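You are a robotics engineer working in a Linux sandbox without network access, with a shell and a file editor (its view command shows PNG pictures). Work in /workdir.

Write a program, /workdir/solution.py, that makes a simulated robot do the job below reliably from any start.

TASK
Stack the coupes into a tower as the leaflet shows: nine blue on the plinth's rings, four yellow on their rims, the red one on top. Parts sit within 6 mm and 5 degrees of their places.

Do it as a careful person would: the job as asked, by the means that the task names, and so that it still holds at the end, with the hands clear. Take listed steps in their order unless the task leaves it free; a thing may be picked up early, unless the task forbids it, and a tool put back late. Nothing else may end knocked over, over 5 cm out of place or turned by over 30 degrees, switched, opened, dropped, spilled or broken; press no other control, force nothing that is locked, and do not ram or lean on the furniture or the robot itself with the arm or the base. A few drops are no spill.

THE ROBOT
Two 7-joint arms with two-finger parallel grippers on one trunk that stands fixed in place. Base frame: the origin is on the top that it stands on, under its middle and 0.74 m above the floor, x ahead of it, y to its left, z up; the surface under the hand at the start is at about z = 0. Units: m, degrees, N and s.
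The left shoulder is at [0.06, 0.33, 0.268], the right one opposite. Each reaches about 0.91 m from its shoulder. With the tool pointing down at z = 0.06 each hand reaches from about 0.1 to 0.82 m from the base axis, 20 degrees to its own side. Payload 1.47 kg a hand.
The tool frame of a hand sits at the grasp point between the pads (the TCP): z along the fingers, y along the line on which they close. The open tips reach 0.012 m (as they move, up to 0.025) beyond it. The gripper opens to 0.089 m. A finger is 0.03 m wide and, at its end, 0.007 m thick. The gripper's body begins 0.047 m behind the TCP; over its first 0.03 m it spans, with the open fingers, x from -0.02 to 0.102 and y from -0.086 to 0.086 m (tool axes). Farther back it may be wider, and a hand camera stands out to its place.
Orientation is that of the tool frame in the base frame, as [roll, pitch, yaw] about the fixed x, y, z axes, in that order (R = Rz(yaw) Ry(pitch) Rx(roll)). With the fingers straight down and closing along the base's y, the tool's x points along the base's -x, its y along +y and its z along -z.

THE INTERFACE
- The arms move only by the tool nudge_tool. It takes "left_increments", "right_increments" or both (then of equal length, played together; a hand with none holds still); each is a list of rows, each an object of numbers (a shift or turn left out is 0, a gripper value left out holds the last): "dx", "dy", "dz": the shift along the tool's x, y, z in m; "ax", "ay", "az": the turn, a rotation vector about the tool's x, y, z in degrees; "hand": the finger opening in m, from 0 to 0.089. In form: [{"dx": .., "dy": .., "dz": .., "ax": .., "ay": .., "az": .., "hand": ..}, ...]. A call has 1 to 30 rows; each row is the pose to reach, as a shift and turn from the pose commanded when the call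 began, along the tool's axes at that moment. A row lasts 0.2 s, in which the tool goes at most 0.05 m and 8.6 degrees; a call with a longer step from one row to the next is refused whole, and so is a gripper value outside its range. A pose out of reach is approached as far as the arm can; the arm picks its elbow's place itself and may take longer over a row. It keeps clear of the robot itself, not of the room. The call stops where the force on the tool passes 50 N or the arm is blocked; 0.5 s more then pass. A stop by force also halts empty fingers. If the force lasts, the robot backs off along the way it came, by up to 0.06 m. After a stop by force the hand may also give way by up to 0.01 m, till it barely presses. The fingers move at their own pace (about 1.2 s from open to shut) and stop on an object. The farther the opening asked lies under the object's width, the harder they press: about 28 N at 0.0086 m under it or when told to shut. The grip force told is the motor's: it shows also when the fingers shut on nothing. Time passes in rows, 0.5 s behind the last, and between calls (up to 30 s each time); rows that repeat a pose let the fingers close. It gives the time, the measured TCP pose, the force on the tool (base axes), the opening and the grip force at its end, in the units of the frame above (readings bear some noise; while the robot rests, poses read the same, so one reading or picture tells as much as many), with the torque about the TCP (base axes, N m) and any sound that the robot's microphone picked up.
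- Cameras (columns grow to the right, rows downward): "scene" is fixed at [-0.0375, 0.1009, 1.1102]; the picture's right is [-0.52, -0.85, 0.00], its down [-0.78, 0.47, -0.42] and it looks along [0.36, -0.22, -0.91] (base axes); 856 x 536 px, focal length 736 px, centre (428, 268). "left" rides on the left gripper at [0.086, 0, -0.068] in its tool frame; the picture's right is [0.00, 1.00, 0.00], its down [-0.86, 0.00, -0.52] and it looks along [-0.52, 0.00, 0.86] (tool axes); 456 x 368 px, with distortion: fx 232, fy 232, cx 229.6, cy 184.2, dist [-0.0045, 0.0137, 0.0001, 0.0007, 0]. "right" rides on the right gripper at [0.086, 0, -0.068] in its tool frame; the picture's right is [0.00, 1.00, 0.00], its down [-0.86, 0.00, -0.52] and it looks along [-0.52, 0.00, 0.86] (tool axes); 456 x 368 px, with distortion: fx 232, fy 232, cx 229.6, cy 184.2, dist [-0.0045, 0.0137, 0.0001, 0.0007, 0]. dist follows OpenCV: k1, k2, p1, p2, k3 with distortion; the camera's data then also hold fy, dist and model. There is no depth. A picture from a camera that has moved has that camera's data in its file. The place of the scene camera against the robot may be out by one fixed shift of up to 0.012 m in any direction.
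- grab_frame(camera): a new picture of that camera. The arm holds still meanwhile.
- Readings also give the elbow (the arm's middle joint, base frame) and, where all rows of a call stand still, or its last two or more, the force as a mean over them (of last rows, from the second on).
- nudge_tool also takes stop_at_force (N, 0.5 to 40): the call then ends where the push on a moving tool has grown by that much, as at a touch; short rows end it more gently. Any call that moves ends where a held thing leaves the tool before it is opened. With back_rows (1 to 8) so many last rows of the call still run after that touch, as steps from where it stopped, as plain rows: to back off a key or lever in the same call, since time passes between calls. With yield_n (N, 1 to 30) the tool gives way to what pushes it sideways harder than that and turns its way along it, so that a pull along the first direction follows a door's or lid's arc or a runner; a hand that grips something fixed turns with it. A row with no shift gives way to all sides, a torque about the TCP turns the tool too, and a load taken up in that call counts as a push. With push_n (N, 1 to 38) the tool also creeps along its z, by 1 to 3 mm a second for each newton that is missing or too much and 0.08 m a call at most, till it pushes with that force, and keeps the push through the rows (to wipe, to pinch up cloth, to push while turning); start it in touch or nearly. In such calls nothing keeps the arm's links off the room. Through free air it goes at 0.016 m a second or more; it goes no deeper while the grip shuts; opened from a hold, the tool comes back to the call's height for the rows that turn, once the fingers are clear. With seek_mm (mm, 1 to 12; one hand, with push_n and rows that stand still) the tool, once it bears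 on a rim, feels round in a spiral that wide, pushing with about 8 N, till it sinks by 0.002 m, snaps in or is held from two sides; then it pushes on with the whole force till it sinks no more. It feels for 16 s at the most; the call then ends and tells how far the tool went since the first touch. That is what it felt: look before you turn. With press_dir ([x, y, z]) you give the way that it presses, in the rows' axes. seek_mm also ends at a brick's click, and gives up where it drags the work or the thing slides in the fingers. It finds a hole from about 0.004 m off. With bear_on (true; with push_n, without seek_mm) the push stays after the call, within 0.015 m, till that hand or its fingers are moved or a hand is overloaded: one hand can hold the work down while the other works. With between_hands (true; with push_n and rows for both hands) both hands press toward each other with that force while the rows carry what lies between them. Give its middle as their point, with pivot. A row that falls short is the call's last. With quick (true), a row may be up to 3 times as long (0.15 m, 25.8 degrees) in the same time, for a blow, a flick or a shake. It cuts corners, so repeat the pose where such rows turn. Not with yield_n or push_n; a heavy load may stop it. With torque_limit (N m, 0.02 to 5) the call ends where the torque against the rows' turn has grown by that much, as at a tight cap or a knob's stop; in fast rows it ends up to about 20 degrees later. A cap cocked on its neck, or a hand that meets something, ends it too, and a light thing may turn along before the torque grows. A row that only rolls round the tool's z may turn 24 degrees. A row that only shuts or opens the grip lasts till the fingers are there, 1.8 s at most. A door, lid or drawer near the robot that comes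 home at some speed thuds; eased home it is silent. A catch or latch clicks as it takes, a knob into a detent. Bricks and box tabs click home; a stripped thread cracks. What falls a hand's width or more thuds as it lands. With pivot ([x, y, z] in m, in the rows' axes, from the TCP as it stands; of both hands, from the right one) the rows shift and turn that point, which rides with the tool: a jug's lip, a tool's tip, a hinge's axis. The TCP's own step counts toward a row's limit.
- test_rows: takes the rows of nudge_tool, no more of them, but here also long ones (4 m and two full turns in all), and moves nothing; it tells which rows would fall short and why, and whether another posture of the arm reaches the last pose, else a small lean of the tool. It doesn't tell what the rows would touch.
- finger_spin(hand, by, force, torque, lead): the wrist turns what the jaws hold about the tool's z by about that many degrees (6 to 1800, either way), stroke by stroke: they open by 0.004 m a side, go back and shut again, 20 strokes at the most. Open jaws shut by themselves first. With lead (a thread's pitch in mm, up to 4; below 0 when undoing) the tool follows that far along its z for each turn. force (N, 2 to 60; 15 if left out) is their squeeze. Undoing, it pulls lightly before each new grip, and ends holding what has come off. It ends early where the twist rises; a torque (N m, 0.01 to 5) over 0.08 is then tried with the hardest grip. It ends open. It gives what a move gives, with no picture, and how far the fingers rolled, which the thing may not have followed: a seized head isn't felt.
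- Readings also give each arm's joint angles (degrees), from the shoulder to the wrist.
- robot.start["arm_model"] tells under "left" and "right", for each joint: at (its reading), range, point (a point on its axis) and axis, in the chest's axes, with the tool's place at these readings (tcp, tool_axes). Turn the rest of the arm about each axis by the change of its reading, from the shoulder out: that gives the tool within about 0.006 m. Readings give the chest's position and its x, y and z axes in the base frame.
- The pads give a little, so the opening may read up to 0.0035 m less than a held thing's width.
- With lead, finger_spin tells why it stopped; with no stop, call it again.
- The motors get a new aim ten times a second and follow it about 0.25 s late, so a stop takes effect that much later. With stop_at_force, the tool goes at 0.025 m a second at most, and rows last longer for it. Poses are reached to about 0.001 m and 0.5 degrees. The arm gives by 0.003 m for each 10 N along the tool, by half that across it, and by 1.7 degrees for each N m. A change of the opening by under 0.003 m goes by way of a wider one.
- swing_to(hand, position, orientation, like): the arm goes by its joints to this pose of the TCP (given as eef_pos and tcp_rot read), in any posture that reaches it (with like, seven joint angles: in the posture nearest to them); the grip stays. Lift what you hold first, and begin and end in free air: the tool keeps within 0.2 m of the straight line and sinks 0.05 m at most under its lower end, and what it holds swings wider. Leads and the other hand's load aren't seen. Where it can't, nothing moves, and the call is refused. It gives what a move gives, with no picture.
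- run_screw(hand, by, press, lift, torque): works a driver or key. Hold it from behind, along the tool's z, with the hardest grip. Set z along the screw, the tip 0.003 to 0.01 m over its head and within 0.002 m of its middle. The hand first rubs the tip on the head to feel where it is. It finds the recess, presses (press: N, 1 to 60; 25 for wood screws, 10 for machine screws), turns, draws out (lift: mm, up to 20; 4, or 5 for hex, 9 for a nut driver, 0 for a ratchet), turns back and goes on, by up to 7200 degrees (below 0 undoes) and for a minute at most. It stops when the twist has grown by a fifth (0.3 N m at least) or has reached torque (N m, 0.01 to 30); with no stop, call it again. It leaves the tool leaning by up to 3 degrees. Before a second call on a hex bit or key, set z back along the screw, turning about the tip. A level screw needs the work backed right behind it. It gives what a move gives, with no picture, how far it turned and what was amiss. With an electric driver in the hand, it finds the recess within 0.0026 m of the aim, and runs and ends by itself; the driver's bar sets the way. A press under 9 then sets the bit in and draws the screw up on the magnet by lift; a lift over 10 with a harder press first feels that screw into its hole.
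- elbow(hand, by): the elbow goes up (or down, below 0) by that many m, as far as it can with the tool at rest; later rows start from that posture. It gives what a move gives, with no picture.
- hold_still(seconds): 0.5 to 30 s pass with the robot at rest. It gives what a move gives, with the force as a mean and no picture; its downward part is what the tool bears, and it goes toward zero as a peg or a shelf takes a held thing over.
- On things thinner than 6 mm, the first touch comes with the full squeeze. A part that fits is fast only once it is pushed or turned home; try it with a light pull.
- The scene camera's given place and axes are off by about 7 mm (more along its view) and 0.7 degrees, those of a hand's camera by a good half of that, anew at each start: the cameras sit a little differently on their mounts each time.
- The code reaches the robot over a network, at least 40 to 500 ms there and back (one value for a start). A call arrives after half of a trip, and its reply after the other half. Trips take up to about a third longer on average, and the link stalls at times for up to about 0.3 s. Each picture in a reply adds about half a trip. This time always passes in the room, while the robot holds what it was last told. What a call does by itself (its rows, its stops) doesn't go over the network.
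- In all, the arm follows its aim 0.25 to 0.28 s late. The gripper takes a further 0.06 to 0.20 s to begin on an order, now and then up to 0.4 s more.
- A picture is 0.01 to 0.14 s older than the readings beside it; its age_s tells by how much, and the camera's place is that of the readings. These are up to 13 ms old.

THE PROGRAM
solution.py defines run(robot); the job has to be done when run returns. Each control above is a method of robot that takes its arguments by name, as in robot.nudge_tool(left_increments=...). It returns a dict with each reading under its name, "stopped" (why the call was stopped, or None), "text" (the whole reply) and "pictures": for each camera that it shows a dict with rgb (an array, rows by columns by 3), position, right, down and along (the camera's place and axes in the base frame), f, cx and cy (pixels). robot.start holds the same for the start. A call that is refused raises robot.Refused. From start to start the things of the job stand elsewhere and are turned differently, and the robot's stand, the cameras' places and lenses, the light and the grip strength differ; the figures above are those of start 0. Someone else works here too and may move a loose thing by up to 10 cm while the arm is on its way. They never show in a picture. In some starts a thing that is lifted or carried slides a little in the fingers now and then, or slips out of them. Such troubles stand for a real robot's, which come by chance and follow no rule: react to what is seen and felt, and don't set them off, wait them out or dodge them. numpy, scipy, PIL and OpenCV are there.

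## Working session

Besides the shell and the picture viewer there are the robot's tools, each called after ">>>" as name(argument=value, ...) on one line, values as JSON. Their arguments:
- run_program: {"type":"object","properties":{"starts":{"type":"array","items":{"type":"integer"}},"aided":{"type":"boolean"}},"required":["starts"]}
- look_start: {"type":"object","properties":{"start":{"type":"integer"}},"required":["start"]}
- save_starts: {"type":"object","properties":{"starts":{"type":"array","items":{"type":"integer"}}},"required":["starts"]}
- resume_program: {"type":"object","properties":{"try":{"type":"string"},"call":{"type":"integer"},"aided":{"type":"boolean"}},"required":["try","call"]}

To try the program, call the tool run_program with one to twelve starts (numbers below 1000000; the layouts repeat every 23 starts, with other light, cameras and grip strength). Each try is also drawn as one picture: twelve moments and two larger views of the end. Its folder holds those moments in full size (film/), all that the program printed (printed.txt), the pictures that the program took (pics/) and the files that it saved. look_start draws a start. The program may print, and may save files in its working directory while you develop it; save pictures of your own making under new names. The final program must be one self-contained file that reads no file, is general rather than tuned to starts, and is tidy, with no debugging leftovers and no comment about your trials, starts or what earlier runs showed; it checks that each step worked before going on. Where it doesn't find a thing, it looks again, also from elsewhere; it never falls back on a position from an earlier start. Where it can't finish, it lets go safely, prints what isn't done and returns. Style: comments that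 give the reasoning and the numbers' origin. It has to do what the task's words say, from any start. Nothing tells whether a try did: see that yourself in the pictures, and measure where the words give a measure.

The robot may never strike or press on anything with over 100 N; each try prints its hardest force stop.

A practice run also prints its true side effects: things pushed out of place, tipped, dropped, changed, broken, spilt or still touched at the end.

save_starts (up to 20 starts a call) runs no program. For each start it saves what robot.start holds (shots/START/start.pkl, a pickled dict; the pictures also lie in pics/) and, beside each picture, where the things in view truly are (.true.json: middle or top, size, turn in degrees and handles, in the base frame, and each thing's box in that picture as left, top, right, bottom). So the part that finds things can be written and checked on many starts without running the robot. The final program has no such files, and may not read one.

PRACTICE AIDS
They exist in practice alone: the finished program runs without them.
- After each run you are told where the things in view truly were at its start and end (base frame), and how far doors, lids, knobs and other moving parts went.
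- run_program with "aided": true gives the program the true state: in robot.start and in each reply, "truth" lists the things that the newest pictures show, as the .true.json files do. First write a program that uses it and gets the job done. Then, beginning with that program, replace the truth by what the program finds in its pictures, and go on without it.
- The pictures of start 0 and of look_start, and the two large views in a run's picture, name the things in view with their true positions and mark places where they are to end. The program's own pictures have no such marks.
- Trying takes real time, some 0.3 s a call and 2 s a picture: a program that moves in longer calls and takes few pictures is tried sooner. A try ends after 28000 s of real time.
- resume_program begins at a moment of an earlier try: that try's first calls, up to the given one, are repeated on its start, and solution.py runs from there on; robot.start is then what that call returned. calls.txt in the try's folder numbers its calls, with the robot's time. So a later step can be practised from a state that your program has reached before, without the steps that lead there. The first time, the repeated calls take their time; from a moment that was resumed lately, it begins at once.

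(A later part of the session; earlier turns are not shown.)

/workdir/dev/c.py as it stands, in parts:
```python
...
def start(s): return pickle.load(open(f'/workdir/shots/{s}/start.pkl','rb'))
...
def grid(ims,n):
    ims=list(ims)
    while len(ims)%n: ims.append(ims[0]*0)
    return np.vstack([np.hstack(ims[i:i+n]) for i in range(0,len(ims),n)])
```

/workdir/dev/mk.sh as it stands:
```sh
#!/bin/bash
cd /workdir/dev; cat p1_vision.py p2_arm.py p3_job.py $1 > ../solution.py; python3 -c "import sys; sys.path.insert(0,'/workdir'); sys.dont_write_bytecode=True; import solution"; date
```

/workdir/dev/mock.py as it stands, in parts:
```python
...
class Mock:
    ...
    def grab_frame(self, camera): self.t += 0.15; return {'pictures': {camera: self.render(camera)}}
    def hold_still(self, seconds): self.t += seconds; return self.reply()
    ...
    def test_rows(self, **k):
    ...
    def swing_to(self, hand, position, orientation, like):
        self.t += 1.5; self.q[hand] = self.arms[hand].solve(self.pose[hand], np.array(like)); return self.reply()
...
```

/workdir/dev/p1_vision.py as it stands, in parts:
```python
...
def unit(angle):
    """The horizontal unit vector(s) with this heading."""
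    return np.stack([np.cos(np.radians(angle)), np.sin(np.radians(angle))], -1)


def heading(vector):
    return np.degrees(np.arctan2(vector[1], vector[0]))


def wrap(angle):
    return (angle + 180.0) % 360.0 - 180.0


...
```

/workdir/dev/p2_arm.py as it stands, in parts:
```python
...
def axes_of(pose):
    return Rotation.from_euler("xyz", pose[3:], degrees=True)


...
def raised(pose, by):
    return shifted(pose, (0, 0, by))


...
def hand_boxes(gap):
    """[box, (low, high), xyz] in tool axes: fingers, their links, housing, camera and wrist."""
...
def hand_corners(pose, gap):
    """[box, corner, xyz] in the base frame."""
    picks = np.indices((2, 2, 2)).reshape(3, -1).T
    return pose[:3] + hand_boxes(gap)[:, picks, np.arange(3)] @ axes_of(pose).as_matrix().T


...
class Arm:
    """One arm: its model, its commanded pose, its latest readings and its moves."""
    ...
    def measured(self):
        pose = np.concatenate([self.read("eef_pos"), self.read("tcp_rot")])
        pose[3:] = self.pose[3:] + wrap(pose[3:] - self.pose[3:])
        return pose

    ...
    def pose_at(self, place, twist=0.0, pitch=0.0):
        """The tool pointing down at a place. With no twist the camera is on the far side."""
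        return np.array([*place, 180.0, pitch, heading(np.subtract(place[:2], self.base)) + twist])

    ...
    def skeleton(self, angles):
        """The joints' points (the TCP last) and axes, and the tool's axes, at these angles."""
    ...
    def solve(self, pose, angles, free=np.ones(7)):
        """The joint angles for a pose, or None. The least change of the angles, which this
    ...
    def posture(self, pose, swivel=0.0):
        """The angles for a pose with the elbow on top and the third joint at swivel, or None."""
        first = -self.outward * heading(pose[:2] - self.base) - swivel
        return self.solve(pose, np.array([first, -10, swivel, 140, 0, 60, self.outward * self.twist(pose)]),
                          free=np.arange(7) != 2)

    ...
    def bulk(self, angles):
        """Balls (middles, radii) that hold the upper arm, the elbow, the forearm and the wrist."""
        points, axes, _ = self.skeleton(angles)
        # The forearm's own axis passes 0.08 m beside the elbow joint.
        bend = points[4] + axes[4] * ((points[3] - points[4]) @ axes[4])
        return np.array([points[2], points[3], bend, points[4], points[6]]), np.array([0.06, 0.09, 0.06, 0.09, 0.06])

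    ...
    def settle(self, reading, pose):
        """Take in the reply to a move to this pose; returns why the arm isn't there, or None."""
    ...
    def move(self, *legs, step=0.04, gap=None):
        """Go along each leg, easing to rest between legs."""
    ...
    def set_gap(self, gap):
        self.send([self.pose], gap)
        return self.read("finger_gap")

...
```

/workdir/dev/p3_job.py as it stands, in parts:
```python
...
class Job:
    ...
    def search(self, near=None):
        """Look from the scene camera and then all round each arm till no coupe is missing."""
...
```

```bash
cd /workdir/dev; cat > pr1.py <<'E'
import pickle,re,numpy as np,collections
D=pickle.load(open('/workdir/runs/012_start15/probes.pkl','rb'))
rd=D['rd']; print({k:v for k,v in rd.items() if 'joint a' in k or 'eef' in k or 'gap' in k})
def parse(t):
    m=re.search(r'\(row (\d+): (.*?); short by ([\d.]+) m',t)
    return (int(m[1]),m[2],float(m[3])) if m else None
P=[]
for side,tip,d,step,t in D['probes']:
    P.append((side,tip,d,step,parse(t)))
if __name__=='__main__':
    print(collections.Counter((p[0],p[4][1] if p[4] else None, p[4][0]<=2 if p[4] else None) for p in P))
    for side,o,base in (('left',-1,(0.06,-0.33)),('right',1,(0.06,0.33))):
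        e=np.array([np.cos(np.radians(20)),o*np.sin(np.radians(20))]); M={}
        for s,tip,d,step,r in P:
            if s==side and abs(d[1])>0.8:
                u=round(((tip[:2]-base)@e)/0.02); z=round(tip[2]/0.02)
                M[u,z]='  .' if r is None else ('  x' if r[0]<=2 or 'other' not in r[1] else '%3d'%round(1000*(0.15-(r[0]-2)*step+r[2])))
        print('probe by',side,'depth toward the middle, mm')
        for z in range(36,0,-1): print('%2d'%(z*2),' '.join(M.get((u,z),'   ') for u in range(-10,23)))
        print('  ',' '.join('%3d'%(u*2) for u in range(-10,23)))
E
python3 pr1.py
```

```text
{'left_eef_pos': [0.3981, 0.453, 0.2995], 'left_finger_gap': 0.0002, 'left_joint angles': [-18.8, -23.3, -1.0, 127.9, -0.3, 75.2, 0.2], 'right_eef_pos': [0.3983, -0.4536, 0.3002], 'right_finger_gap': 0.0, 'right_joint angles': [-18.9, -23.1, -1.0, 127.7, -0.4, 75.5, 0.2]}
Counter({('right', 'the arm would meet the other arm', False): 283, ('left', 'the arm would meet the other arm', False): 280, ('left', None, None): 131, ('right', None, None): 130, ('left', "the arm would meet the robot's body", False): 111, ('right', "the arm would meet the robot's body", False): 110, ('left', 'the arm is stretched', False): 37, ('right', 'the arm is stretched', False): 34, ('left', "the arm would meet the robot's body", True): 32, ('right', "the arm would meet the robot's body", True): 32})
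probe by left depth toward the middle, mm
72                                                                                                                                    
70                           .   .   .   .                                                                                            
68                       .   .   .   .   .  24  33  33  24                                                                            
66                       .   .   .   .  16  40  46  46  40  23  22  10   .                                                            
64                   .   .   .   .   .  27  46  52  50  44  40  40  29  24  17   .   .   .                                            
62                  10  62  68  66  52  35  50  56  54  47  52  52  42  40  35   4   .   .   .   .   .   x                            
60              14  61  77  81  79  70  36  50  55  55  50  56  54  45  45  39  10   .   .   .  28  40  40  36                        
58          10  36  67  80  84  82  74  50  50  55  54  50  56  55  45  45  39   6   .   .  33  56  58  55  50  46                    
56       .  10  37  67  80  84  82  74  52  42  48  47  50  55  52  43  42  35   .   .  -1  47  59  61  57  52  47   x                
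54       3  20  66  82  86  84  80  72  42  17  27  25  37  42  42  30  32  17   .   .  -1  46  59  61  57  52  47   x   x            
52       x   x  73  86  90  89  81  59  22                       .   .   .   .   .   .   .  40  57  59  57  52  47  42   x   x        
50      19   x  73  86  90  89  81  62  23                                       .   .   .   .  40  50  52  52  47  42   x   x        
48          25  72  84  89  89  79  57  19                                                       .   .  36  42  45  42   x   x   x    
46          10  58  76  81  79  71  50  22                                                       .   .   .   .   .   .   x   x   x    
44               4  54  64  64  70  86  84  31                                                       .   .   .   .   .   x   x   x    
42               x  29  77 101 108 113 113 105                                                           .   .   .   .   x   x   x    
40                  60 104 116 120 123 122 116 101                                                       .   .   .   .   .   x   x    
38                  84 111 122 126 126 126 120 106                                                       .   .   .   .   .   x   x    
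36                  90 111 122 126 130 132 130 114  78                                                   .   .   .   .   .   x   x    
34                     111 122 128 138 142 138 128  91                                                   .   .   .   .   .   x   x    
32                     106 116 128 140 143 140 131 108                                                   .   .   .   .   .   x   x    
30                         104 128 140 143 140 134 118  76                                               .   .   .   .   .   x   x    
28                          76 124 138 142 140 136 124  92                                               .   .   .   .   .   x   x    
26                             113 132 138 140 136 124  98                                               .   .   .   .   .   x   x    
24                              96 125 136 138 135 123  86                                                   .   .   .   .   x        
22                              61 115 128 131 128 111  60                                                                            
20                              50  55 102 108 100  54  49                                                                            
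18                               x   x   x   x   x   x   x                                                                            
16                               x   x   x   x   x   x   x                                                                            
14                               x   x   x   x   x   x   x                                                                            
12                               x   x   x   x   x   x   x                                                                            
10                               x   x   x   x   x   x   x                                                                            
 8                               x   x   x   x   x   x   x                                                                            
 6                               x   x   x   x   x   x   x                                                                            
 4                               x   x   x   x   x   x   x                                                                            
 2                               x   x   x   x   x   x   x                                                                            
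   -20 -18 -16 -14 -12 -10  -8  -6  -4  -2   0   2   4   6   8  10  12  14  16  18  20  22  24  26  28  30  32  34  36  38  40  42  44
probe by right depth toward the middle, mm
72                                                                                                                                    
70                           .   .   .   .                                                                                            
68                       .   .   .   .   .  26  36  36  26                                                                            
66                       .   .   .   .  17  40  48  50  42  25  25  14   .                                                            
64                   .   .   .   .   .  29  47  54  54  46  42  42  32  27  19   .   .   .                                            
62                  40  65  71  68  56  36  52  57  56  50  54  54  45  42  36   8   .   .   .   .   .                                
60              16  64  79  82  82  72  40  52  57  56  52  56  55  48  47  40  11   .   .   .  30  42  40  38                        
58          11  38  67  81  86  84  75  54  52  56  56  52  56  55  47  47  40   8   .   .  33  57  60  57  52   x                    
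56       .  11  36  67  82  86  84  75  54  44  50  49  50  54  54  45  44  36   .   .   0  47  59  62  58  54  49   x                
54       7  21  67  84  89  88  82  73  42  10  25  23  37  44  42  29  32  18   .   .   0  47  59  62  58  54  49  44   x            
52      17   x  73  88  92  91  82  61  24                       .   .   .   .   .   .   .  42  57  60  57  54  48  44   x            
50      18   x  73  88  92  91  82  62  25                                       .   .   .   .  42  48  54  52  49  44   x   x        
48          25  72  86  91  90  82  57  21                                                       .   .  37  44  47  44  38   x   x    
46          10  55  76  82  81  70  52  24                                                       .   .   .   .   .   .   x   x   x    
44               4  52  62  62  79  91  91  72                                                       .   .   .   .   .   x   x   x    
42              10  33  84 103 110 115 115 107                                                           .   .   .   .   x   x   x    
40                  69 106 118 123 125 125 118 102                                                       .   .   .   .   .   x   x    
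38                  88 111 123 126 128 126 121 107                                                       .   .   .   .   .   x   x    
36                  92 112 124 128 132 135 131 115  79                                                   .   .   .   .   .   x   x    
34                     111 123 130 140 143 140 128  92                                                   .   .   .   .   .   x   x    
32                     106 118 130 140 143 142 133 110                                                   .   .   .   .   .   x   x    
30                         103 130 140 143 142 135 120  76                                               .   .   .   .   .   x   x    
28                          78 125 138 143 142 137 124  92                                               .   .   .   .   .   x   x    
26                             114 133 140 140 136 124  96                                               .   .   .   .   .   x   x    
24                              96 126 138 138 135 124  82                                                   .   .   .   .   x        
22                              62 115 128 132 128 110  61                                                                            
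20                              48  55  98 105  76  54  46                                                                            
18                               x   x   x   x   x   x   x                                                                            
16                               x   x   x   x   x   x   x                                                                            
14                               x   x   x   x   x   x   x                                                                            
12                               x   x   x   x   x   x   x                                                                            
10                               x   x   x   x   x   x   x                                                                            
 8                               x   x   x   x   x   x   x                                                                            
 6                               x   x   x   x   x   x   x                                                                            
 4                               x   x   x   x   x   x   x                                                                            
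 2                               x   x   x   x   x   x   x                                                                            
   -20 -18 -16 -14 -12 -10  -8  -6  -4  -2   0   2   4   6   8  10  12  14  16  18  20  22  24  26  28  30  32  34  36  38  40  42  44
```

```bash
cd /workdir/dev; python3 - <<'E'
from pr1 import *
np.set_printoptions(precision=3,suppress=True)
for side in('left','right'):
  for hh in (0,1):
    print(side,hh)
    Q=[p for p in P if p[0]==side and abs(p[2][1])<0.8 and (abs(p[2][1])>0.1)==hh]
    for z in sorted({round(p[1][2],2) for p in Q}):
        print(z,[('.' if r is None else r[1][-5:]+str(r[0]) if r[0]<=2 or 'body' not in r[1] else tuple((1000*(tip+d*((r[0]-2)*st-r[2]))[:2]).round().astype(int).tolist())) for s,tip,d,st,r in Q if round(tip[2],2)==z])
print([p[4] for p in P if p[0]=='left' and abs(p[2][1])>0.8 and p[1][2]<0.19][::5])
import glob
for n in range(0,63,6):
    st=pickle.load(open(f'/workdir/shots/{n}/start.pkl','rb')); print(n,st['pictures']['scene']['position'],st['arm_model']['left']['point'][0],st['chest position'])
E
```

```text
{'left_eef_pos': [0.3981, 0.453, 0.2995], 'left_finger_gap': 0.0002, 'left_joint angles': [-18.8, -23.3, -1.0, 127.9, -0.3, 75.2, 0.2], 'right_eef_pos': [0.3983, -0.4536, 0.3002], 'right_finger_gap': 0.0, 'right_joint angles': [-18.9, -23.1, -1.0, 127.7, -0.4, 75.5, 0.2]}
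left 0
0.03 [(17, 60), (41, 40), (52, 20), (54, 0), (55, -20), ' body2', ' body2']
0.08 [(-28, 60), (11, 40), (30, 20), (34, 0), (71, -20), ' body2', ' body2']
0.13 [(-50, 60), (-45, 40), (8, 20), (48, 0), ' body2', ' body2', ' body2']
0.2 [(-48, 60), (-16, 40), (38, 20), ' body2', ' body2', ' body2', ' body2']
0.3 [' body2', ' body2', ' body2', ' body2', ' body2', ' body2', ' body2']
0.45 [' body2', ' body2', ' body2', ' body2', ' body2', ' body2', ' body2']
0.6 [' body2', ' body2', ' body2', ' body2', ' body2', ' body2', ' body2']
left 1
0.03 [(-42, 61), (2, 59), (27, 49), (43, 34), (52, 16), (56, -4), (52, -28)]
0.08 [(-65, 50), (-47, 36), (3, 37), (24, 25), (34, 8), (35, -14), (12, -47)]
0.13 ['.', (-64, 28), (-18, 28), (7, 17), (17, 0), (6, -27), (-22, -62)]
0.2 ['.', '.', (-25, 24), (-6, 11), (-2, -9), '.', '.']
0.3 ['.', (-64, 28), (-38, 18), (-29, 1), (-37, -25), '.', '.']
0.45 ['.', '.', '.', '.', '.', '.', '.']
0.6 ['.', '.', '.', '.', '.', '.', '.']
right 0
0.03 [' body2', ' body2', (60, 20), (53, 0), (50, -20), (41, -40), (20, -60)]
0.08 [' body2', ' body2', (73, 20), (33, 0), (30, -20), (14, -40), (-30, -60)]
0.13 [' body2', ' body2', ' body2', (50, 0), (10, -20), (-45, -40), (-50, -60)]
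0.2 [' body2', ' body2', ' body2', ' body2', (38, -20), (-16, -40), (-48, -60)]
0.3 [' body2', ' body2', ' body2', ' body2', ' body2', ' body2', ' body2']
0.45 [' body2', ' body2', ' body2', ' body2', ' body2', ' body2', ' body2']
0.6 [' body2', ' body2', ' body2', ' body2', ' body2', ' body2', ' body2']
right 1
0.03 [(50, 29), (54, 5), (51, -16), (43, -34), (28, -49), (4, -60), (-41, -61)]
0.08 [(-4, 54), (33, 15), (33, -7), (24, -25), (5, -38), (-47, -36), (-64, -51)]
0.13 [(-22, 62), (5, 28), (17, 0), (9, -18), (-17, -28), (-64, -28), (-79, -43)]
0.2 ['.', '.', (-1, 9), (-6, -11), (-23, -25), '.', '.']
0.3 ['.', '.', (-37, 25), (-29, -1), (-37, -19), (-62, -29), '.']
0.45 ['.', '.', '.', '.', '.', '.', '.']
0.6 ['.', '.', '.', '.', '.', '.', '.']
[(16, "the arm would meet the robot's body", 0.004), (18, "the arm would meet the robot's body", 0.009), (17, "the arm would meet the robot's body", 0.005), (20, "the arm would meet the robot's body", 0.008), (19, "the arm would meet the robot's body", 0.004), (17, "the arm would meet the robot's body", 0.005), (19, "the arm would meet the robot's body", 0.009), (22, "the arm would meet the robot's body", 0.003), (20, "the arm would meet the robot's body", 0.007), (19, "the arm would meet the robot's body", 0.005), (20, "the arm would meet the robot's body", 0.006), (22, "the arm would meet the robot's body", 0.005), (19, "the arm would meet the robot's body", 0.005)]
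0 [-0.037  0.101  1.11 ] [0.06, 0.33, 0.0] [-0.0001, 0.0, 0.2679]
6 [ 0.015 -0.073  1.113] [0.06, 0.33, 0.0] [0.0001, -0.0002, 0.268]
12 [0.117 0.072 0.975] [0.06, 0.33, 0.0] [0.0001, -0.0001, 0.2682]
18 [-0.121  0.056  1.067] [0.06, 0.33, 0.0] [0.0001, 0.0001, 0.2678]
24 [ 0.061 -0.551  1.061] [0.06, 0.33, 0.0] [0.0001, -0.0002, 0.2681]
30 [ 0.024 -0.02   1.09 ] [0.06, 0.33, 0.0] [-0.0001, 0.0, 0.2679]
36 [-0.064  0.09   1.106] [0.06, 0.33, 0.0] [0.0001, -0.0, 0.2679]
42 [-0.013 -0.177  1.092] [0.06, 0.33, 0.0] [0.0001, -0.0, 0.268]
48 [ 0.028 -0.134  1.072] [0.06, 0.33, 0.0] [-0.0, 0.0003, 0.2679]
54 [-0.054  0.014  1.062] [0.06, 0.33, 0.0] [-0.0001, 0.0002, 0.268]
60 [-0.06  -0.107  1.12 ] [0.06, 0.33, 0.0] [-0.0001, 0.0001, 0.2681]
```

View /workdir/runs/012_start15/film.png

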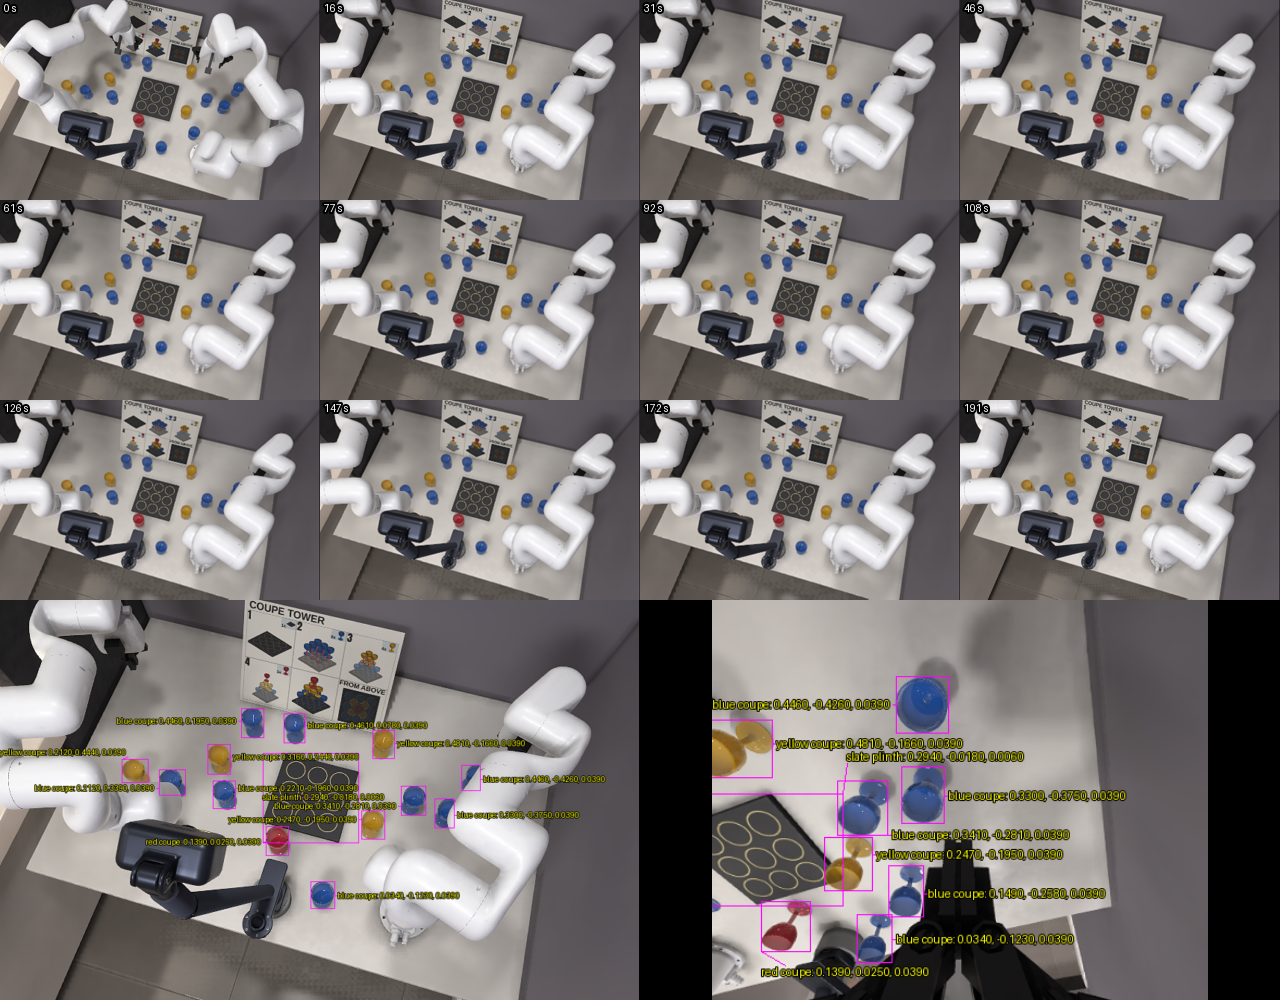

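```bash
cd /workdir/dev; cat > exp3.py <<'E'


def dbg(*words): print(*words)


def run(robot):
    import pickle, re
    np.set_printoptions(suppress=True, linewidth=200)
    arms = [Arm(robot, "left"), Arm(robot, "right")]
    for arm in arms:
        arm.move(raised(arm.pose, max(0.36 - arm.pose[2], 0)))
    for arm, h in zip(arms, (20, 15)):
        p = arm.pose_at((*(arm.base + 0.36 * unit(h)), 0.34))
        arm.settle(robot.swing_to(hand=arm.side, position=p[:3].tolist(), orientation=wrap(p[3:]).tolist(), like=arm.posture(p).tolist()), p)
        arm.pose = arm.measured()
    for arm in arms:
        arm.set_gap(0.0)
    target, arm = arms
    for q in ([-20, -20, 0, 90, 0, 75, 0], [-20, -5, 0, 60, 0, 75, 0], [-20, 10, 0, 35, 0, 75, 0], [-20, 10, -60, 35, 0, 75, 0], [-20, 15, -120, 35, 0, 75, 0],
              [-20, 25, -173, 35, 0, 75, 0], [-20, 50, -173, 55, 0, 75, 0], [-20, 80, -173, 75, 0, 75, 0]):
        pts, _, tool = target.skeleton(np.array(q, float))
        try:
            target.reading = robot.swing_to(hand="left", position=pts[-1].tolist(), orientation=Rotation.from_matrix(tool).as_euler("xyz", degrees=True).tolist(), like=q)
            print(q, target.angles, target.reading["stopped"], target.reading["t"])
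        except robot.Refused as e: print(q, e)
    rd = robot.hold_still(seconds=0.5)
    for each in arms: each.reading = rd
    out = {"start": {k: v for k, v in robot.start.items() if k != "pictures"}, "rd": {k: v for k, v in rd.items() if k != "pictures"}, "probes": []}
    robot.grab_frame(camera="scene")
    def probe(arm, via, tip0, direction, length):
        h = heading(direction)
        def pose(tip): return np.array([*(tip - 0.025 * np.append(direction, 0)), 180, -90, h])
        tips = [tip0 + np.append(direction, 0) * s for s in np.linspace(0, length, 29)]
        rows = arm.rows([pose(via)] + [pose(t) for t in tips])
        try: text = robot.test_rows(**{f"{arm.side}_increments": rows})["text"]
        except robot.Refused as e: text = "refused " + str(e)
        out["probes"].append((arm.side, tips[0], np.append(direction, 0), length / 28, text))
    pts = target.skeleton(target.angles)[0]
    bend = target.bulk(target.angles)[0][2]
    chain = np.array([pts[0] * (1, 1, 0), pts[0], pts[2], pts[3], bend, pts[4], pts[6], pts[7]])
    line = np.vstack([np.linspace(a, b, 30) for a, b in zip(chain[:-1], chain[1:])])
    e = unit(20); d = unit(110)
    for z in np.arange(0.02, 0.94, 0.02):
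        for s in np.arange(-0.24, 0.5, 0.02):
            c = np.append(target.base + s * e, z)
            if np.linalg.norm(line - c, axis=1).min() < 0.075:
                probe(arm, np.append(target.base + 0.2 * e - 0.24 * d, 0.45), c - 0.15 * np.append(d, 0), d, 0.154)
    pickle.dump(out, open("probes.pkl", "wb"))
E
./mk.sh exp3.py
```

```text
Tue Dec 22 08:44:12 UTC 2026
```

>>> run_program(starts=[15], aided=true)

```text
start 15: the program ran to its end; ended at 92 s after 427 calls; force stops 2, the hardest at 69 N; side effects: none; picture: runs/013_start15/film.png
truly, at the start (base frame, m): slate plinth middle [0.294, -0.018, 0.006], turned -90.0 degrees; blue coupe middle [0.446, 0.195, 0.039], turned 55.0 degrees; blue coupe middle [0.034, -0.123, 0.039], turned 176.0 degrees; blue coupe middle [0.33, -0.375, 0.039], turned -77.0 degrees; blue coupe middle [0.212, 0.339, 0.039], turned -96.0 degrees; blue coupe middle [0.341, -0.281, 0.039], turned 147.0 degrees; blue coupe middle [0.221, 0.196, 0.039], turned -22.0 degrees; blue coupe middle [0.149, -0.258, 0.039], turned -66.0 degrees; blue coupe middle [0.461, 0.078, 0.039], turned 27.0 degrees; blue coupe middle [0.446, -0.426, 0.039], turned 180.0 degrees; yellow coupe middle [0.316, 0.244, 0.039], turned 105.0 degrees; yellow coupe middle [0.247, -0.195, 0.039], turned 121.0 degrees; yellow coupe middle [0.212, 0.444, 0.039], turned -159.0 degrees; yellow coupe middle [0.481, -0.166, 0.039], turned 173.0 degrees; red coupe middle [0.139, 0.025, 0.039], turned -165.0 degrees; leaflet middle [0.625, 0.058, 0.133], turned -90.0 degrees
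truly, at the end (base frame, m): slate plinth middle [0.294, -0.018, 0.006], turned -90.0 degrees; blue coupe middle [0.446, 0.195, 0.039], turned 55.0 degrees; blue coupe middle [0.034, -0.123, 0.039], turned 176.0 degrees; blue coupe middle [0.33, -0.375, 0.039], turned -77.0 degrees; blue coupe middle [0.341, -0.281, 0.039], turned 147.0 degrees; blue coupe middle [0.221, 0.196, 0.039], turned -22.0 degrees; blue coupe middle [0.149, -0.258, 0.039], turned -66.0 degrees; blue coupe middle [0.461, 0.078, 0.039], turned 27.0 degrees; blue coupe middle [0.446, -0.426, 0.039], turned 180.0 degrees; yellow coupe middle [0.316, 0.244, 0.039], turned 105.0 degrees; yellow coupe middle [0.247, -0.195, 0.039], turned 121.0 degrees; yellow coupe middle [0.212, 0.444, 0.039], turned -159.0 degrees; yellow coupe middle [0.481, -0.166, 0.039], turned 173.0 degrees; red coupe middle [0.139, 0.025, 0.039], turned -165.0 degrees; leaflet middle [0.625, 0.058, 0.133], turned -90.0 degrees
[-20, -20, 0, 90, 0, 75, 0] [-19.7 -19.6  -0.1  89.6  -0.3  75.3   0.3] None 15.8
[-20, -5, 0, 60, 0, 75, 0] [-19.2  -4.7  -0.6  59.4  -0.2  75.4   0.3] None 17.3
[-20, 10, 0, 35, 0, 75, 0] [-19.5  10.5  -0.9  34.1   0.5  75.4  -0.1] None 19.4
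[-20, 10, -60, 35, 0, 75, 0] [-23.8  12.  -11.7  30.4  -2.5  77.8   1.2] stopped (left hand): the force on the tool passed its limit at 69 N (the readings are from after the stop); the commanded pose is now the measured one 20.9
[-20, 15, -120, 35, 0, 75, 0] [-22.9  12.1 -12.1  30.4  -4.1  77.7   2.2] stopped (left hand): the force on the tool passed its limit at 58 N (the readings are from after the stop); the commanded pose is now the measured one 22.1
[-20, 25, -173, 35, 0, 75, 0] [ -17.6   23.2 -171.8   32.    -3.4   76.5    0.8] None 26.4
[-20, 50, -173, 55, 0, 75, 0] [ -18.5   50.  -171.8   55.4   -2.6   74.5    1.3] None 27.8
[-20, 80, -173, 75, 0, 75, 0] [ -10.9   78.3 -164.7   75.1  -13.5   75.8    7.6] None 29.2
```

```bash
cd /workdir/dev; cat > pr2.py <<'E'
import pickle,re,numpy as np,collections,sys,types
sys.path.insert(0,'/workdir'); import solution as S
from pr1 import parse
np.set_printoptions(precision=3,suppress=True)
D2=pickle.load(open('/workdir/runs/013_start15/probes.pkl','rb'))
P2=[(side,tip,d,step,parse(t)) for side,tip,d,step,t in D2['probes']]
if __name__=='__main__':
    arm=S.Arm(types.SimpleNamespace(start=D2['start']),'left')
    pts,ax,tool=arm.skeleton(np.array([-23.8,12,-11.7,30.4,-2.5,77.8,1.2])); pose=np.r_[pts[-1],S.Rotation.from_matrix(tool).as_euler('xyz',degrees=True)]
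    c=S.hand_corners(pose,0.0).reshape(-1,3); print('stop: tcp',pts[-1],'hand max y',c[c[:,1].argmax()],'max x',c[c[:,0].argmax()])
    q=np.array(D2['rd']['left_joint angles']); pts=arm.skeleton(q)[0]; e=S.unit(20); n=S.unit(-70)
    print(q); print(np.c_[(pts[:,:2]-arm.base)@e,pts[:,2],(pts[:,:2]-arm.base)@n])
    M={}
    for s,tip,d,step,r in P2:
        u=round(((tip[:2]-arm.base)@e)/0.02); z=round(tip[2]/0.02)
        M[u,z]='  .' if r is None else ('  x' if r[0]<=2 or 'other' not in r[1] else '%3d'%round(1000*(0.15-(r[0]-2)*step+r[2])))
    for z in range(44,9,-1): print('%2d'%(z*2),' '.join(M.get((u,z),'   ') for u in range(-6,23)))
    print('  ',' '.join('%3d'%(u*2) for u in range(-6,23)))
E
python3 pr2.py
```

```text
{'left_eef_pos': [0.3981, 0.453, 0.2995], 'left_finger_gap': 0.0002, 'left_joint angles': [-18.8, -23.3, -1.0, 127.9, -0.3, 75.2, 0.2], 'right_eef_pos': [0.3983, -0.4536, 0.3002], 'right_finger_gap': 0.0, 'right_joint angles': [-18.9, -23.1, -1.0, 127.7, -0.4, 75.5, 0.2]}
stop: tcp [0.504 0.629 0.793] hand max y [0.476 0.658 0.821] max x [0.535 0.637 0.793]
[ -11.    78.1 -164.7   74.7  -13.4   76.     7.5]
[[ 0.     0.268  0.   ]
 [ 0.     0.268  0.   ]
 [ 0.283  0.328  0.045]
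 [ 0.275  0.378  0.03 ]
 [ 0.387  0.705 -0.035]
 [ 0.387  0.705 -0.035]
 [ 0.321  0.807 -0.059]
 [ 0.181  0.857 -0.068]]
88                                                           x   x   x   x                                            
86                                                           x   x   x   x   x   x   x   x                            
84                                                           x   x   x   x   x   x   x   x   x   x                    
82                                                                   x   x   x   x   x   x   x   x   x                
80                                                                           x   x   x   x   x   x   x   x            
78                                                                                   x   x   x   x   x   x   x        
76                                                                                       x   x   x   x   x   x   x    
74                                                                                       x   x   x   x   x   x   x   x
72                                                                                           x   x   x   x   x   x   x
70                                                                                           x   x   x   x   x   x   x
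68                                                                                           x   x   x   x   x   x   x
66                                                                                           x   x   x   x   x   x   x
64                                                                                           x   x   x   x   x   x   x
62                                                                                           x   x   x   x   x   x   x
60                                                                                       .   x   x   x   x   x   x   x
58                                                                                       .  23   x   x   x   x   x   x
56                                                                                       8  27  52  61   x   x   x   x
54                                                                                      28  45  65  73   x   x   x   x
52                                                                                      66 122 130 130 122   x   x   x
50                                                                                     128 136 142 142 135 114   x    
48                                                                                     140 143 144 143 136 120   x    
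46                                                                                       x 145 144 143 136 118   x    
44                                                                               x   x   x 150 144 142 134 112   x    
42                                                                           x   x   x   x 150 140 132 120  77   x    
40                                                                     148   x   x   x   x 148 128 111  70  66        
38                                                                     148   x   x   x 150 133  84  69  50  37        
36                                         126 124 116  91  62  77  86 143 152   x 145 128  92  69  54  48  33        
34                      48  94 114 118 132 138 136 132 115  74  82  84  82 130 132 115 104  75  52  46  36            
32                 118 125 133 140 142 137 142 142 135 122  92  82  84  82  74  79  79  70  64  42  29                
30             118 130 138 142 148 148 145 142 142 138 125  99  82  84  82  74  68  67  64  52                        
28             122 134 138 143 148 150 146 142 142 138 126 102  78  80  77  67  64  60  47                            
26             122 134 138 143 148 150 146 142 142 138 126  98  68  64  60  48  43                                    
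24             120 132 136 140 143 144 140 138 138 133 118  70  56                                                    
22             101 121 125 128 128 130 122 125 125 118                                                                
20              46  52  58  66  64  56  55                                                                            
   -12 -10  -8  -6  -4  -2   0   2   4   6   8  10  12  14  16  18  20  22  24  26  28  30  32  34  36  38  40  42  44
```

```bash
cd /workdir/dev; cat > pr3.py <<'E'
import pickle,numpy as np,sys,types
sys.path.insert(0,'/workdir'); import solution as S
from pr1 import P,D
from pr2 import P2,D2
from scipy.optimize import least_squares
from scipy.spatial.transform import Rotation as Rot
np.set_printoptions(precision=3,suppress=True,linewidth=200)
# node position along chain, side axis joint, inward, radius
B=np.array([(0.15,1,0,.065),(0.45,1,0,.065),(0.75,1,0,.06),(1,1,0,.06),
 (1,1,.08,.063),(1.22,1,.08,.06),(1.42,1,.06,.06),
 (1.65,3,.015,.06),(1.9,3,.03,.06),(3,3,.03,.06),
 (3,3,-.065,.06),(4.05,3,-.065,.06),(4.25,3,-.06,.06),
 (4.05,3,0,.055),(4.28,3,0,.055),(4.47,3,0,.055),
 (4.7,5,-.05,.045),(5,5,-.045,.055),(5,5,.005,.055),(6,5,0,.055),(6.6,5,0,.055)])
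def balls(arm,q,B=B):
    p,ax,tool=arm.skeleton(q)
    bend=p[4]+ax[4]*((p[3]-p[4])@ax[4]); top=p[6]+ax[6]*((p[5]-p[6])@ax[6])
    nodes=np.array([p[0]*(1,1,0),p[1],p[2],p[3],bend,p[4],top,p[6]])
    c=np.stack([np.interp(B[:,0],np.arange(8),col) for col in nodes.T],1)
    return c-arm.outward*B[:,2:3]*ax[B[:,1].astype(int)]
def data():
    out=[]
    for DD,PP in((D,P),(D2,P2)):
        for probe,tgt in(('left','right'),('right','left')):
            arm=S.Arm(types.SimpleNamespace(start=DD['start']),tgt); q=np.array(DD['rd'][tgt+'_joint angles'])
            pts=[tip+d*((r[0]-2)*st-r[2]) for s,tip,d,st,r in PP if s==probe and abs(d[1])>.8 and r and r[0]>2 and 'other' in r[1]]
            ds=[d for s,tip,d,st,r in PP if s==probe and abs(d[1])>.8 and r and r[0]>2 and 'other' in r[1]]
            if pts: out.append((arm,q,np.array(pts),ds[0]))
    return out
def res(B):
    R=[]
    for arm,q,pts,d in data_:
        c=balls(arm,q,B); e=np.cross(d,(0,0,1)); rel=pts[:,None]-c
        loc=np.stack([rel@d,np.maximum(abs(rel@e)-.007,0),np.maximum(abs(rel[...,2])-.015,0)],-1)
        dist=np.linalg.norm(loc,axis=-1)-B[:,3]; R.append(np.c_[dist.min(1),dist.argmin(1),pts])
    return np.vstack(R)
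if __name__=='__main__':
    data_=data(); R=res(B)
    for i in range(len(B)):
        r=R[R[:,1]==i,0]
        if len(r): print(i,B[i],len(r),np.percentile(r*1000,[5,50,90,100]).round())
    def f(x):
        Bx=B.copy(); Bx[:,[0,2,3]]+=x.reshape(-1,3); r=res(Bx)[:,0]*1000
        return np.r_[np.where(r>0,r,0.5*r),(x.reshape(-1,3)/(0.03,0.004,0.002)).ravel()]
    x=least_squares(f,np.zeros(len(B)*3),loss='soft_l1',f_scale=3).x; Bx=B.copy(); Bx[:,[0,2,3]]+=x.reshape(-1,3); R=res(Bx)
    for i in range(len(B)):
        r=R[R[:,1]==i,0]
        if len(r): print(i,Bx[i],len(r),np.percentile(r*1000,[5,50,90,100]).round())
E
python3 pr3.py | tail -n +2
```

```text
1 [0.45  1.    0.    0.065] 2 [ 6. 10. 13. 14.]
2 [0.75 1.   0.   0.06] 11 [ 3. 10. 13. 19.]
4 [1.    1.    0.08  0.063] 106 [-8. -4.  2.  4.]
5 [1.22 1.   0.08 0.06] 94 [-6.  1.  8. 15.]
6 [1.42 1.   0.06 0.06] 76 [-11.   3.   9.  14.]
7 [1.65  3.    0.015 0.06 ] 32 [-15.  -2.  10.  15.]
8 [1.9  3.   0.03 0.06] 76 [-10.   2.   7.  16.]
9 [3.   3.   0.03 0.06] 68 [-14.  -1.   4.  13.]
10 [ 3.     3.    -0.065  0.06 ] 15 [-9.  1.  8. 10.]
11 [ 4.05   3.    -0.065  0.06 ] 19 [-37. -17.  -4.  -3.]
12 [ 4.25  3.   -0.06  0.06] 23 [-5. -1.  1. 10.]
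13 [4.05  3.    0.    0.055] 36 [-31. -10.   6.  14.]
14 [4.28  3.    0.    0.055] 50 [-3.  5.  9. 13.]
15 [4.47  3.    0.    0.055] 75 [-8.  2.  8. 12.]
18 [5.    5.    0.005 0.055] 60 [-4.  1.  3.  7.]
19 [6.    5.    0.    0.055] 10 [-11.  -5.  -4.  -3.]
20 [6.6   5.    0.    0.055] 13 [-13.  -6.   5.   7.]
1 [ 0.59   1.    -0.01   0.081] 18 [-7. -3.  3.  4.]
4 [1.004 1.    0.078 0.062] 83 [-5. -1.  2.  5.]
5 [1.163 1.    0.088 0.056] 68 [-3. -1.  1.  2.]
6 [1.335 1.    0.053 0.078] 117 [-4. -1.  2.  5.]
7 [1.679 3.    0.003 0.057] 29 [-8. -2.  2.  4.]
8 [1.891 3.    0.029 0.065] 93 [-12.  -1.   2.  13.]
9 [3.092 3.    0.019 0.067] 70 [-18.  -2.   3.  12.]
10 [ 3.015  3.    -0.075  0.058] 16 [-11.  -1.   2.  12.]
11 [ 4.19   3.    -0.063  0.056] 20 [-12.  -3.   5.   8.]
12 [ 4.233  3.    -0.062  0.058] 14 [-2. -0.  0.  1.]
13 [4.016 3.    0.008 0.03 ] 10 [-11.  -6.   2.  11.]
14 [ 4.249  3.    -0.008  0.068] 68 [-8. -2.  3.  8.]
15 [ 4.477  3.    -0.003  0.061] 77 [-12.  -1.   4.   6.]
18 [5.035 5.    0.003 0.059] 62 [-6. -1.  1.  6.]
19 [ 5.965  5.    -0.005  0.054] 10 [-5. -0.  1.  1.]
20 [ 6.598  5.    -0.007  0.056] 11 [-8. -2.  3.  4.]
```

```bash
cd /workdir/dev; cat > pr4.py <<'E'
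import pr3
from pr3 import *
L_=[(0.15,1.0,1,0,.065),(1.0,1.36,1,.076,.064),(1.3,1.75,3,.015,.058),(1.82,3.0,3,.028,.062),(3.0,4.25,3,-.065,.058),(4.0,4.5,3,0,.058),(4.7,5,5,-.045,.055),(5,6.8,5,0,.057)]
B=np.array([(t,j,o,r) for a,b,j,o,r in L_ for t in np.linspace(a,b,4)])
pr3.data_=data(); R=res(B)
for i in range(8):
    r=R[R[:,1]//4==i,0]
    if len(r): print(L_[i],len(r),np.percentile(r*1000,[5,50,90,100]).round())
def boxdist(pose,gap,pts,rad):
    loc=((pts-pose[:3])@S.axes_of(pose).as_matrix())[:,None]; b=S.hand_boxes(gap)[:-1]
    return (np.linalg.norm(np.maximum(np.maximum(b[:,0]-loc,loc-b[:,1]),0),axis=-1)-rad[:,None]).min()
def bb(a,ra,b,rb): return (np.linalg.norm(a[:,None]-b,axis=-1)-ra[:,None]-rb).min()
POLE=np.array([(0,0,0),(0,0,.08),(-.02,0,.14),(-.04,0,.2),(-.065,0,.3),(-.09,0,.4),(-.11,0,.5)]); PR=np.array([.056,.037,.037,.037,.037,.037,.037])
rows=[]
for f in ('2','3','5','6'):
    L=pickle.load(open(f'../runs/011_start{f}/log.pkl','rb'))
    st=L[0][2]; arms={s:S.Arm(types.SimpleNamespace(start=st),s) for s in('left','right')}; r=st
    for i,(n,k,rep) in enumerate(L):
        if n=='nudge_tool' and 'refused' not in rep:
            s='left' if 'left_increments' in k else 'right'; arm=arms[s]; o='left' if s=='right' else 'right'
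            q=np.array(r[s+'_joint angles']); p0=np.r_[r[s+'_eef_pos'],r[s+'_tcp_rot']]; R0=S.axes_of(p0); ob=balls(arms[o],np.array(r[o+'_joint angles']),B); m=[]
            for row in k[s+'_increments']:
                p=np.r_[p0[:3]+R0.apply([row[k] for k in('dx','dy','dz')]),(R0*Rot.from_rotvec([row[k] for k in('ax','ay','az')],degrees=True)).as_euler('xyz',degrees=True)]
                q=arm.solve(p,q); c=balls(arm,q,B); ra=B[:,3]
                m.append((bb(c[24:],ra[24:],c[:8],ra[:8]),boxdist(p,rep[s+'_finger_gap'],c[:8],ra[:8]),bb(c,ra,ob,ra),boxdist(p,rep[s+'_finger_gap'],ob,ra),min(bb(c,ra,POLE,PR),boxdist(p,.08,POLE,PR))))
            m=np.min(m,0); dev=np.abs(q-rep[s+'_joint angles']).max()
            if m.min()<0.012 or (dev>5 and 'held' not in (rep['stopped'] or '') and 'asked' not in (rep['stopped'] or '')): print(f,i,s,'own arm, own hand, other arm, other hand, pole',m,'dev',round(dev),p.round(2))
            if f=='6' and i==22: c=balls(arm,np.array(rep[s+'_joint angles']),B); print('wall contact y-mid',(c[:,1]-ra).min()-0.137)
        if 'left_eef_pos' in rep: r=rep
E
python3 pr4.py | tail -n +2
```

```text
(0.15, 1.0, 1, 0, 0.065) 16 [-2.  3. 10. 14.]
(1.0, 1.36, 1, 0.076, 0.064) 266 [-12.  -3.   2.  11.]
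(1.3, 1.75, 3, 0.015, 0.058) 34 [-12.   2.  11.  15.]
(1.82, 3.0, 3, 0.028, 0.062) 150 [-18.  -4.   2.  12.]
(3.0, 4.25, 3, -0.065, 0.058) 53 [-32.  -3.   3.   9.]
(4.0, 4.5, 3, 0, 0.058) 163 [-27.  -3.   5.  10.]
(4.7, 5, 5, -0.045, 0.055) 5 [-9. -9. -6. -4.]
(5, 6.8, 5, 0, 0.057) 79 [-13.  -1.   6.   7.]
2 76 left own arm, own hand, other arm, other hand, pole [-0.008  0.03   0.247  0.245  0.065] dev 12 [  0.07   0.21   0.08 179.92  20.   -86.29]
2 77 left own arm, own hand, other arm, other hand, pole [0.01  0.042 0.261 0.262 0.066] dev 0 [  0.07   0.21   0.08 179.9   20.   -86.3 ]
3 260 left own arm, own hand, other arm, other hand, pole [ 0.045  0.107  0.015 -0.008  0.17 ] dev 1 [   0.2    -0.18    0.19 -179.91   -0.11  -32.32]
3 262 left own arm, own hand, other arm, other hand, pole [ 0.216  0.323  0.008 -0.008  0.172] dev 1 [   0.2    -0.18    0.11 -179.92   -0.    -32.38]
3 264 left own arm, own hand, other arm, other hand, pole [ 0.206  0.321  0.006 -0.005  0.173] dev 0 [  0.18  -0.17   0.09 179.28   0.2  -32.3 ]
3 265 left own arm, own hand, other arm, other hand, pole [0.203 0.319 0.006 0.002 0.173] dev 0 [  0.18  -0.17   0.09 179.04   0.02 -32.3 ]
3 266 left own arm, own hand, other arm, other hand, pole [0.203 0.319 0.007 0.003 0.172] dev 1 [  0.18  -0.17   0.08 179.12   0.02 -32.3 ]
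3 268 left own arm, own hand, other arm, other hand, pole [0.203 0.319 0.007 0.005 0.173] dev 0 [  0.18  -0.17   0.08 179.1   -0.   -32.3 ]
3 269 left own arm, own hand, other arm, other hand, pole [ 0.201  0.312  0.006 -0.004  0.173] dev 0 [  0.18  -0.17   0.13 179.1   -0.   -32.3 ]
3 271 left own arm, own hand, other arm, other hand, pole [ 0.202  0.31   0.009 -0.013  0.175] dev 1 [  0.18  -0.17   0.17 179.1   -0.   -32.3 ]
3 324 left own arm, own hand, other arm, other hand, pole [0.059 0.147 0.03  0.001 0.153] dev 3 [  0.23   0.1    0.11 180.     0.   -23.72]
3 392 right own arm, own hand, other arm, other hand, pole [0.167 0.189 0.013 0.002 0.109] dev 1 [   0.15    0.15    0.11 -179.93   -0.03   -9.49]
3 394 right own arm, own hand, other arm, other hand, pole [0.199 0.321 0.011 0.001 0.098] dev 0 [  0.14   0.15   0.07 180.     0.24  -9.34]
3 396 right own arm, own hand, other arm, other hand, pole [0.099 0.102 0.014 0.004 0.104] dev 2 [  0.22  -0.15   0.19 179.93   0.18 -32.18]
5 27 right own arm, own hand, other arm, other hand, pole [ 0.226  0.348  0.02  -0.003  0.163] dev 2 [  0.22   0.21   0.22 180.     0.   113.41]
5 30 right own arm, own hand, other arm, other hand, pole [ 0.252  0.322  0.024 -0.     0.175] dev 0 [  0.47  -0.22   0.32 179.82   0.13  14.88]
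6 22 right own arm, own hand, other arm, other hand, pole [ 0.214  0.256  0.064 -0.007  0.174] dev 108 [  0.25   0.2    0.22 179.99   0.02 170.52]
wall contact y-mid -0.6852557017416536
```

```bash
cd /workdir/runs/011_start2; ls pics | grep png | tail -7; cd /workdir/dev; python3 - <<'E'
import c as C,cv2,glob,numpy as np,pickle
fs=sorted(glob.glob('/workdir/runs/011_start2/pics/*.png'))[-6:]
ims=[cv2.imread(f) for f in fs]
ims=[cv2.resize(i,(588,368)) if i.shape[1]>500 else np.pad(i,((0,0),(66,66),(0,0))) for i in ims]
cv2.imwrite('/tmp/v.png',C.grid(ims,2))
L=pickle.load(open('/workdir/runs/011_start2/log.pkl','rb'))
for i in range(238,len(L)):
    n,k,r=L[i]
    print(i,n,r.get('t'),r.get('right_eef_pos'),r.get('right_finger_gap'),[(t['centre'],t['tilt'],t['yaw'],t['size']) for t in r.get('truth',[]) if t['tilt']>3])
import sys; sys.path.insert(0,'/workdir'); import solution as S
r=L[240][2]; p0=np.r_[r['right_eef_pos'],r['right_tcp_rot']]; R0=S.axes_of(p0)
print([ (p0[:3]+R0.apply([row[k] for k in('dx','dy','dz')])).round(3).tolist() for row in L[241][1]['right_increments']])
E
```

```text
268_right.png
273_right.png
277_right.png
278_scene.png
280_right.png
281_scene.png
283_right.png
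238 grab_frame None None None []
239 nudge_tool 357.6 [0.3008, -0.3229, 0.0723] 0.08 []
240 nudge_tool 359.0 [0.3008, -0.3228, 0.0724] 0.0544 []
241 nudge_tool 363.1 [0.2775, -0.0521, 0.1856] 0.0399 [([0.302, -0.197, 0.027], 86, -144.0, [0.056, 0.056, 0.078])]
242 grab_frame None None None [([0.298, -0.2, 0.027], 86, -144.0, [0.056, 0.056, 0.078])]
243 grab_frame None None None [([0.293, -0.204, 0.027], 86, -144.0, [0.056, 0.056, 0.078])]
244 hold_still 367.2 [0.2775, -0.0522, 0.1856] 0.0399 [([0.281, -0.211, 0.027], 86, -141.0, [0.056, 0.056, 0.078])]
245 grab_frame None None None [([0.281, -0.211, 0.027], 86, -141.0, [0.056, 0.056, 0.078])]
246 grab_frame None None None [([0.281, -0.211, 0.027], 86, -141.0, [0.056, 0.056, 0.078])]
247 nudge_tool 369.3 [0.2777, -0.0531, 0.2859] 0.0399 [([0.281, -0.211, 0.027], 86, -141.0, [0.056, 0.056, 0.078])]
248 grab_frame None None None [([0.281, -0.211, 0.027], 86, -141.0, [0.056, 0.056, 0.078])]
[[0.301, -0.323, 0.089], [0.301, -0.323, 0.123], [0.301, -0.322, 0.157], [0.301, -0.322, 0.179], [0.301, -0.322, 0.187], [0.318, -0.315, 0.187], [0.348, -0.292, 0.187], [0.352, -0.257, 0.187], [0.341, -0.224, 0.187], [0.33, -0.19, 0.187], [0.321, -0.153, 0.187], [0.312, -0.116, 0.187], [0.298, -0.081, 0.187], [0.283, -0.062, 0.187], [0.277, -0.054, 0.187]]
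```

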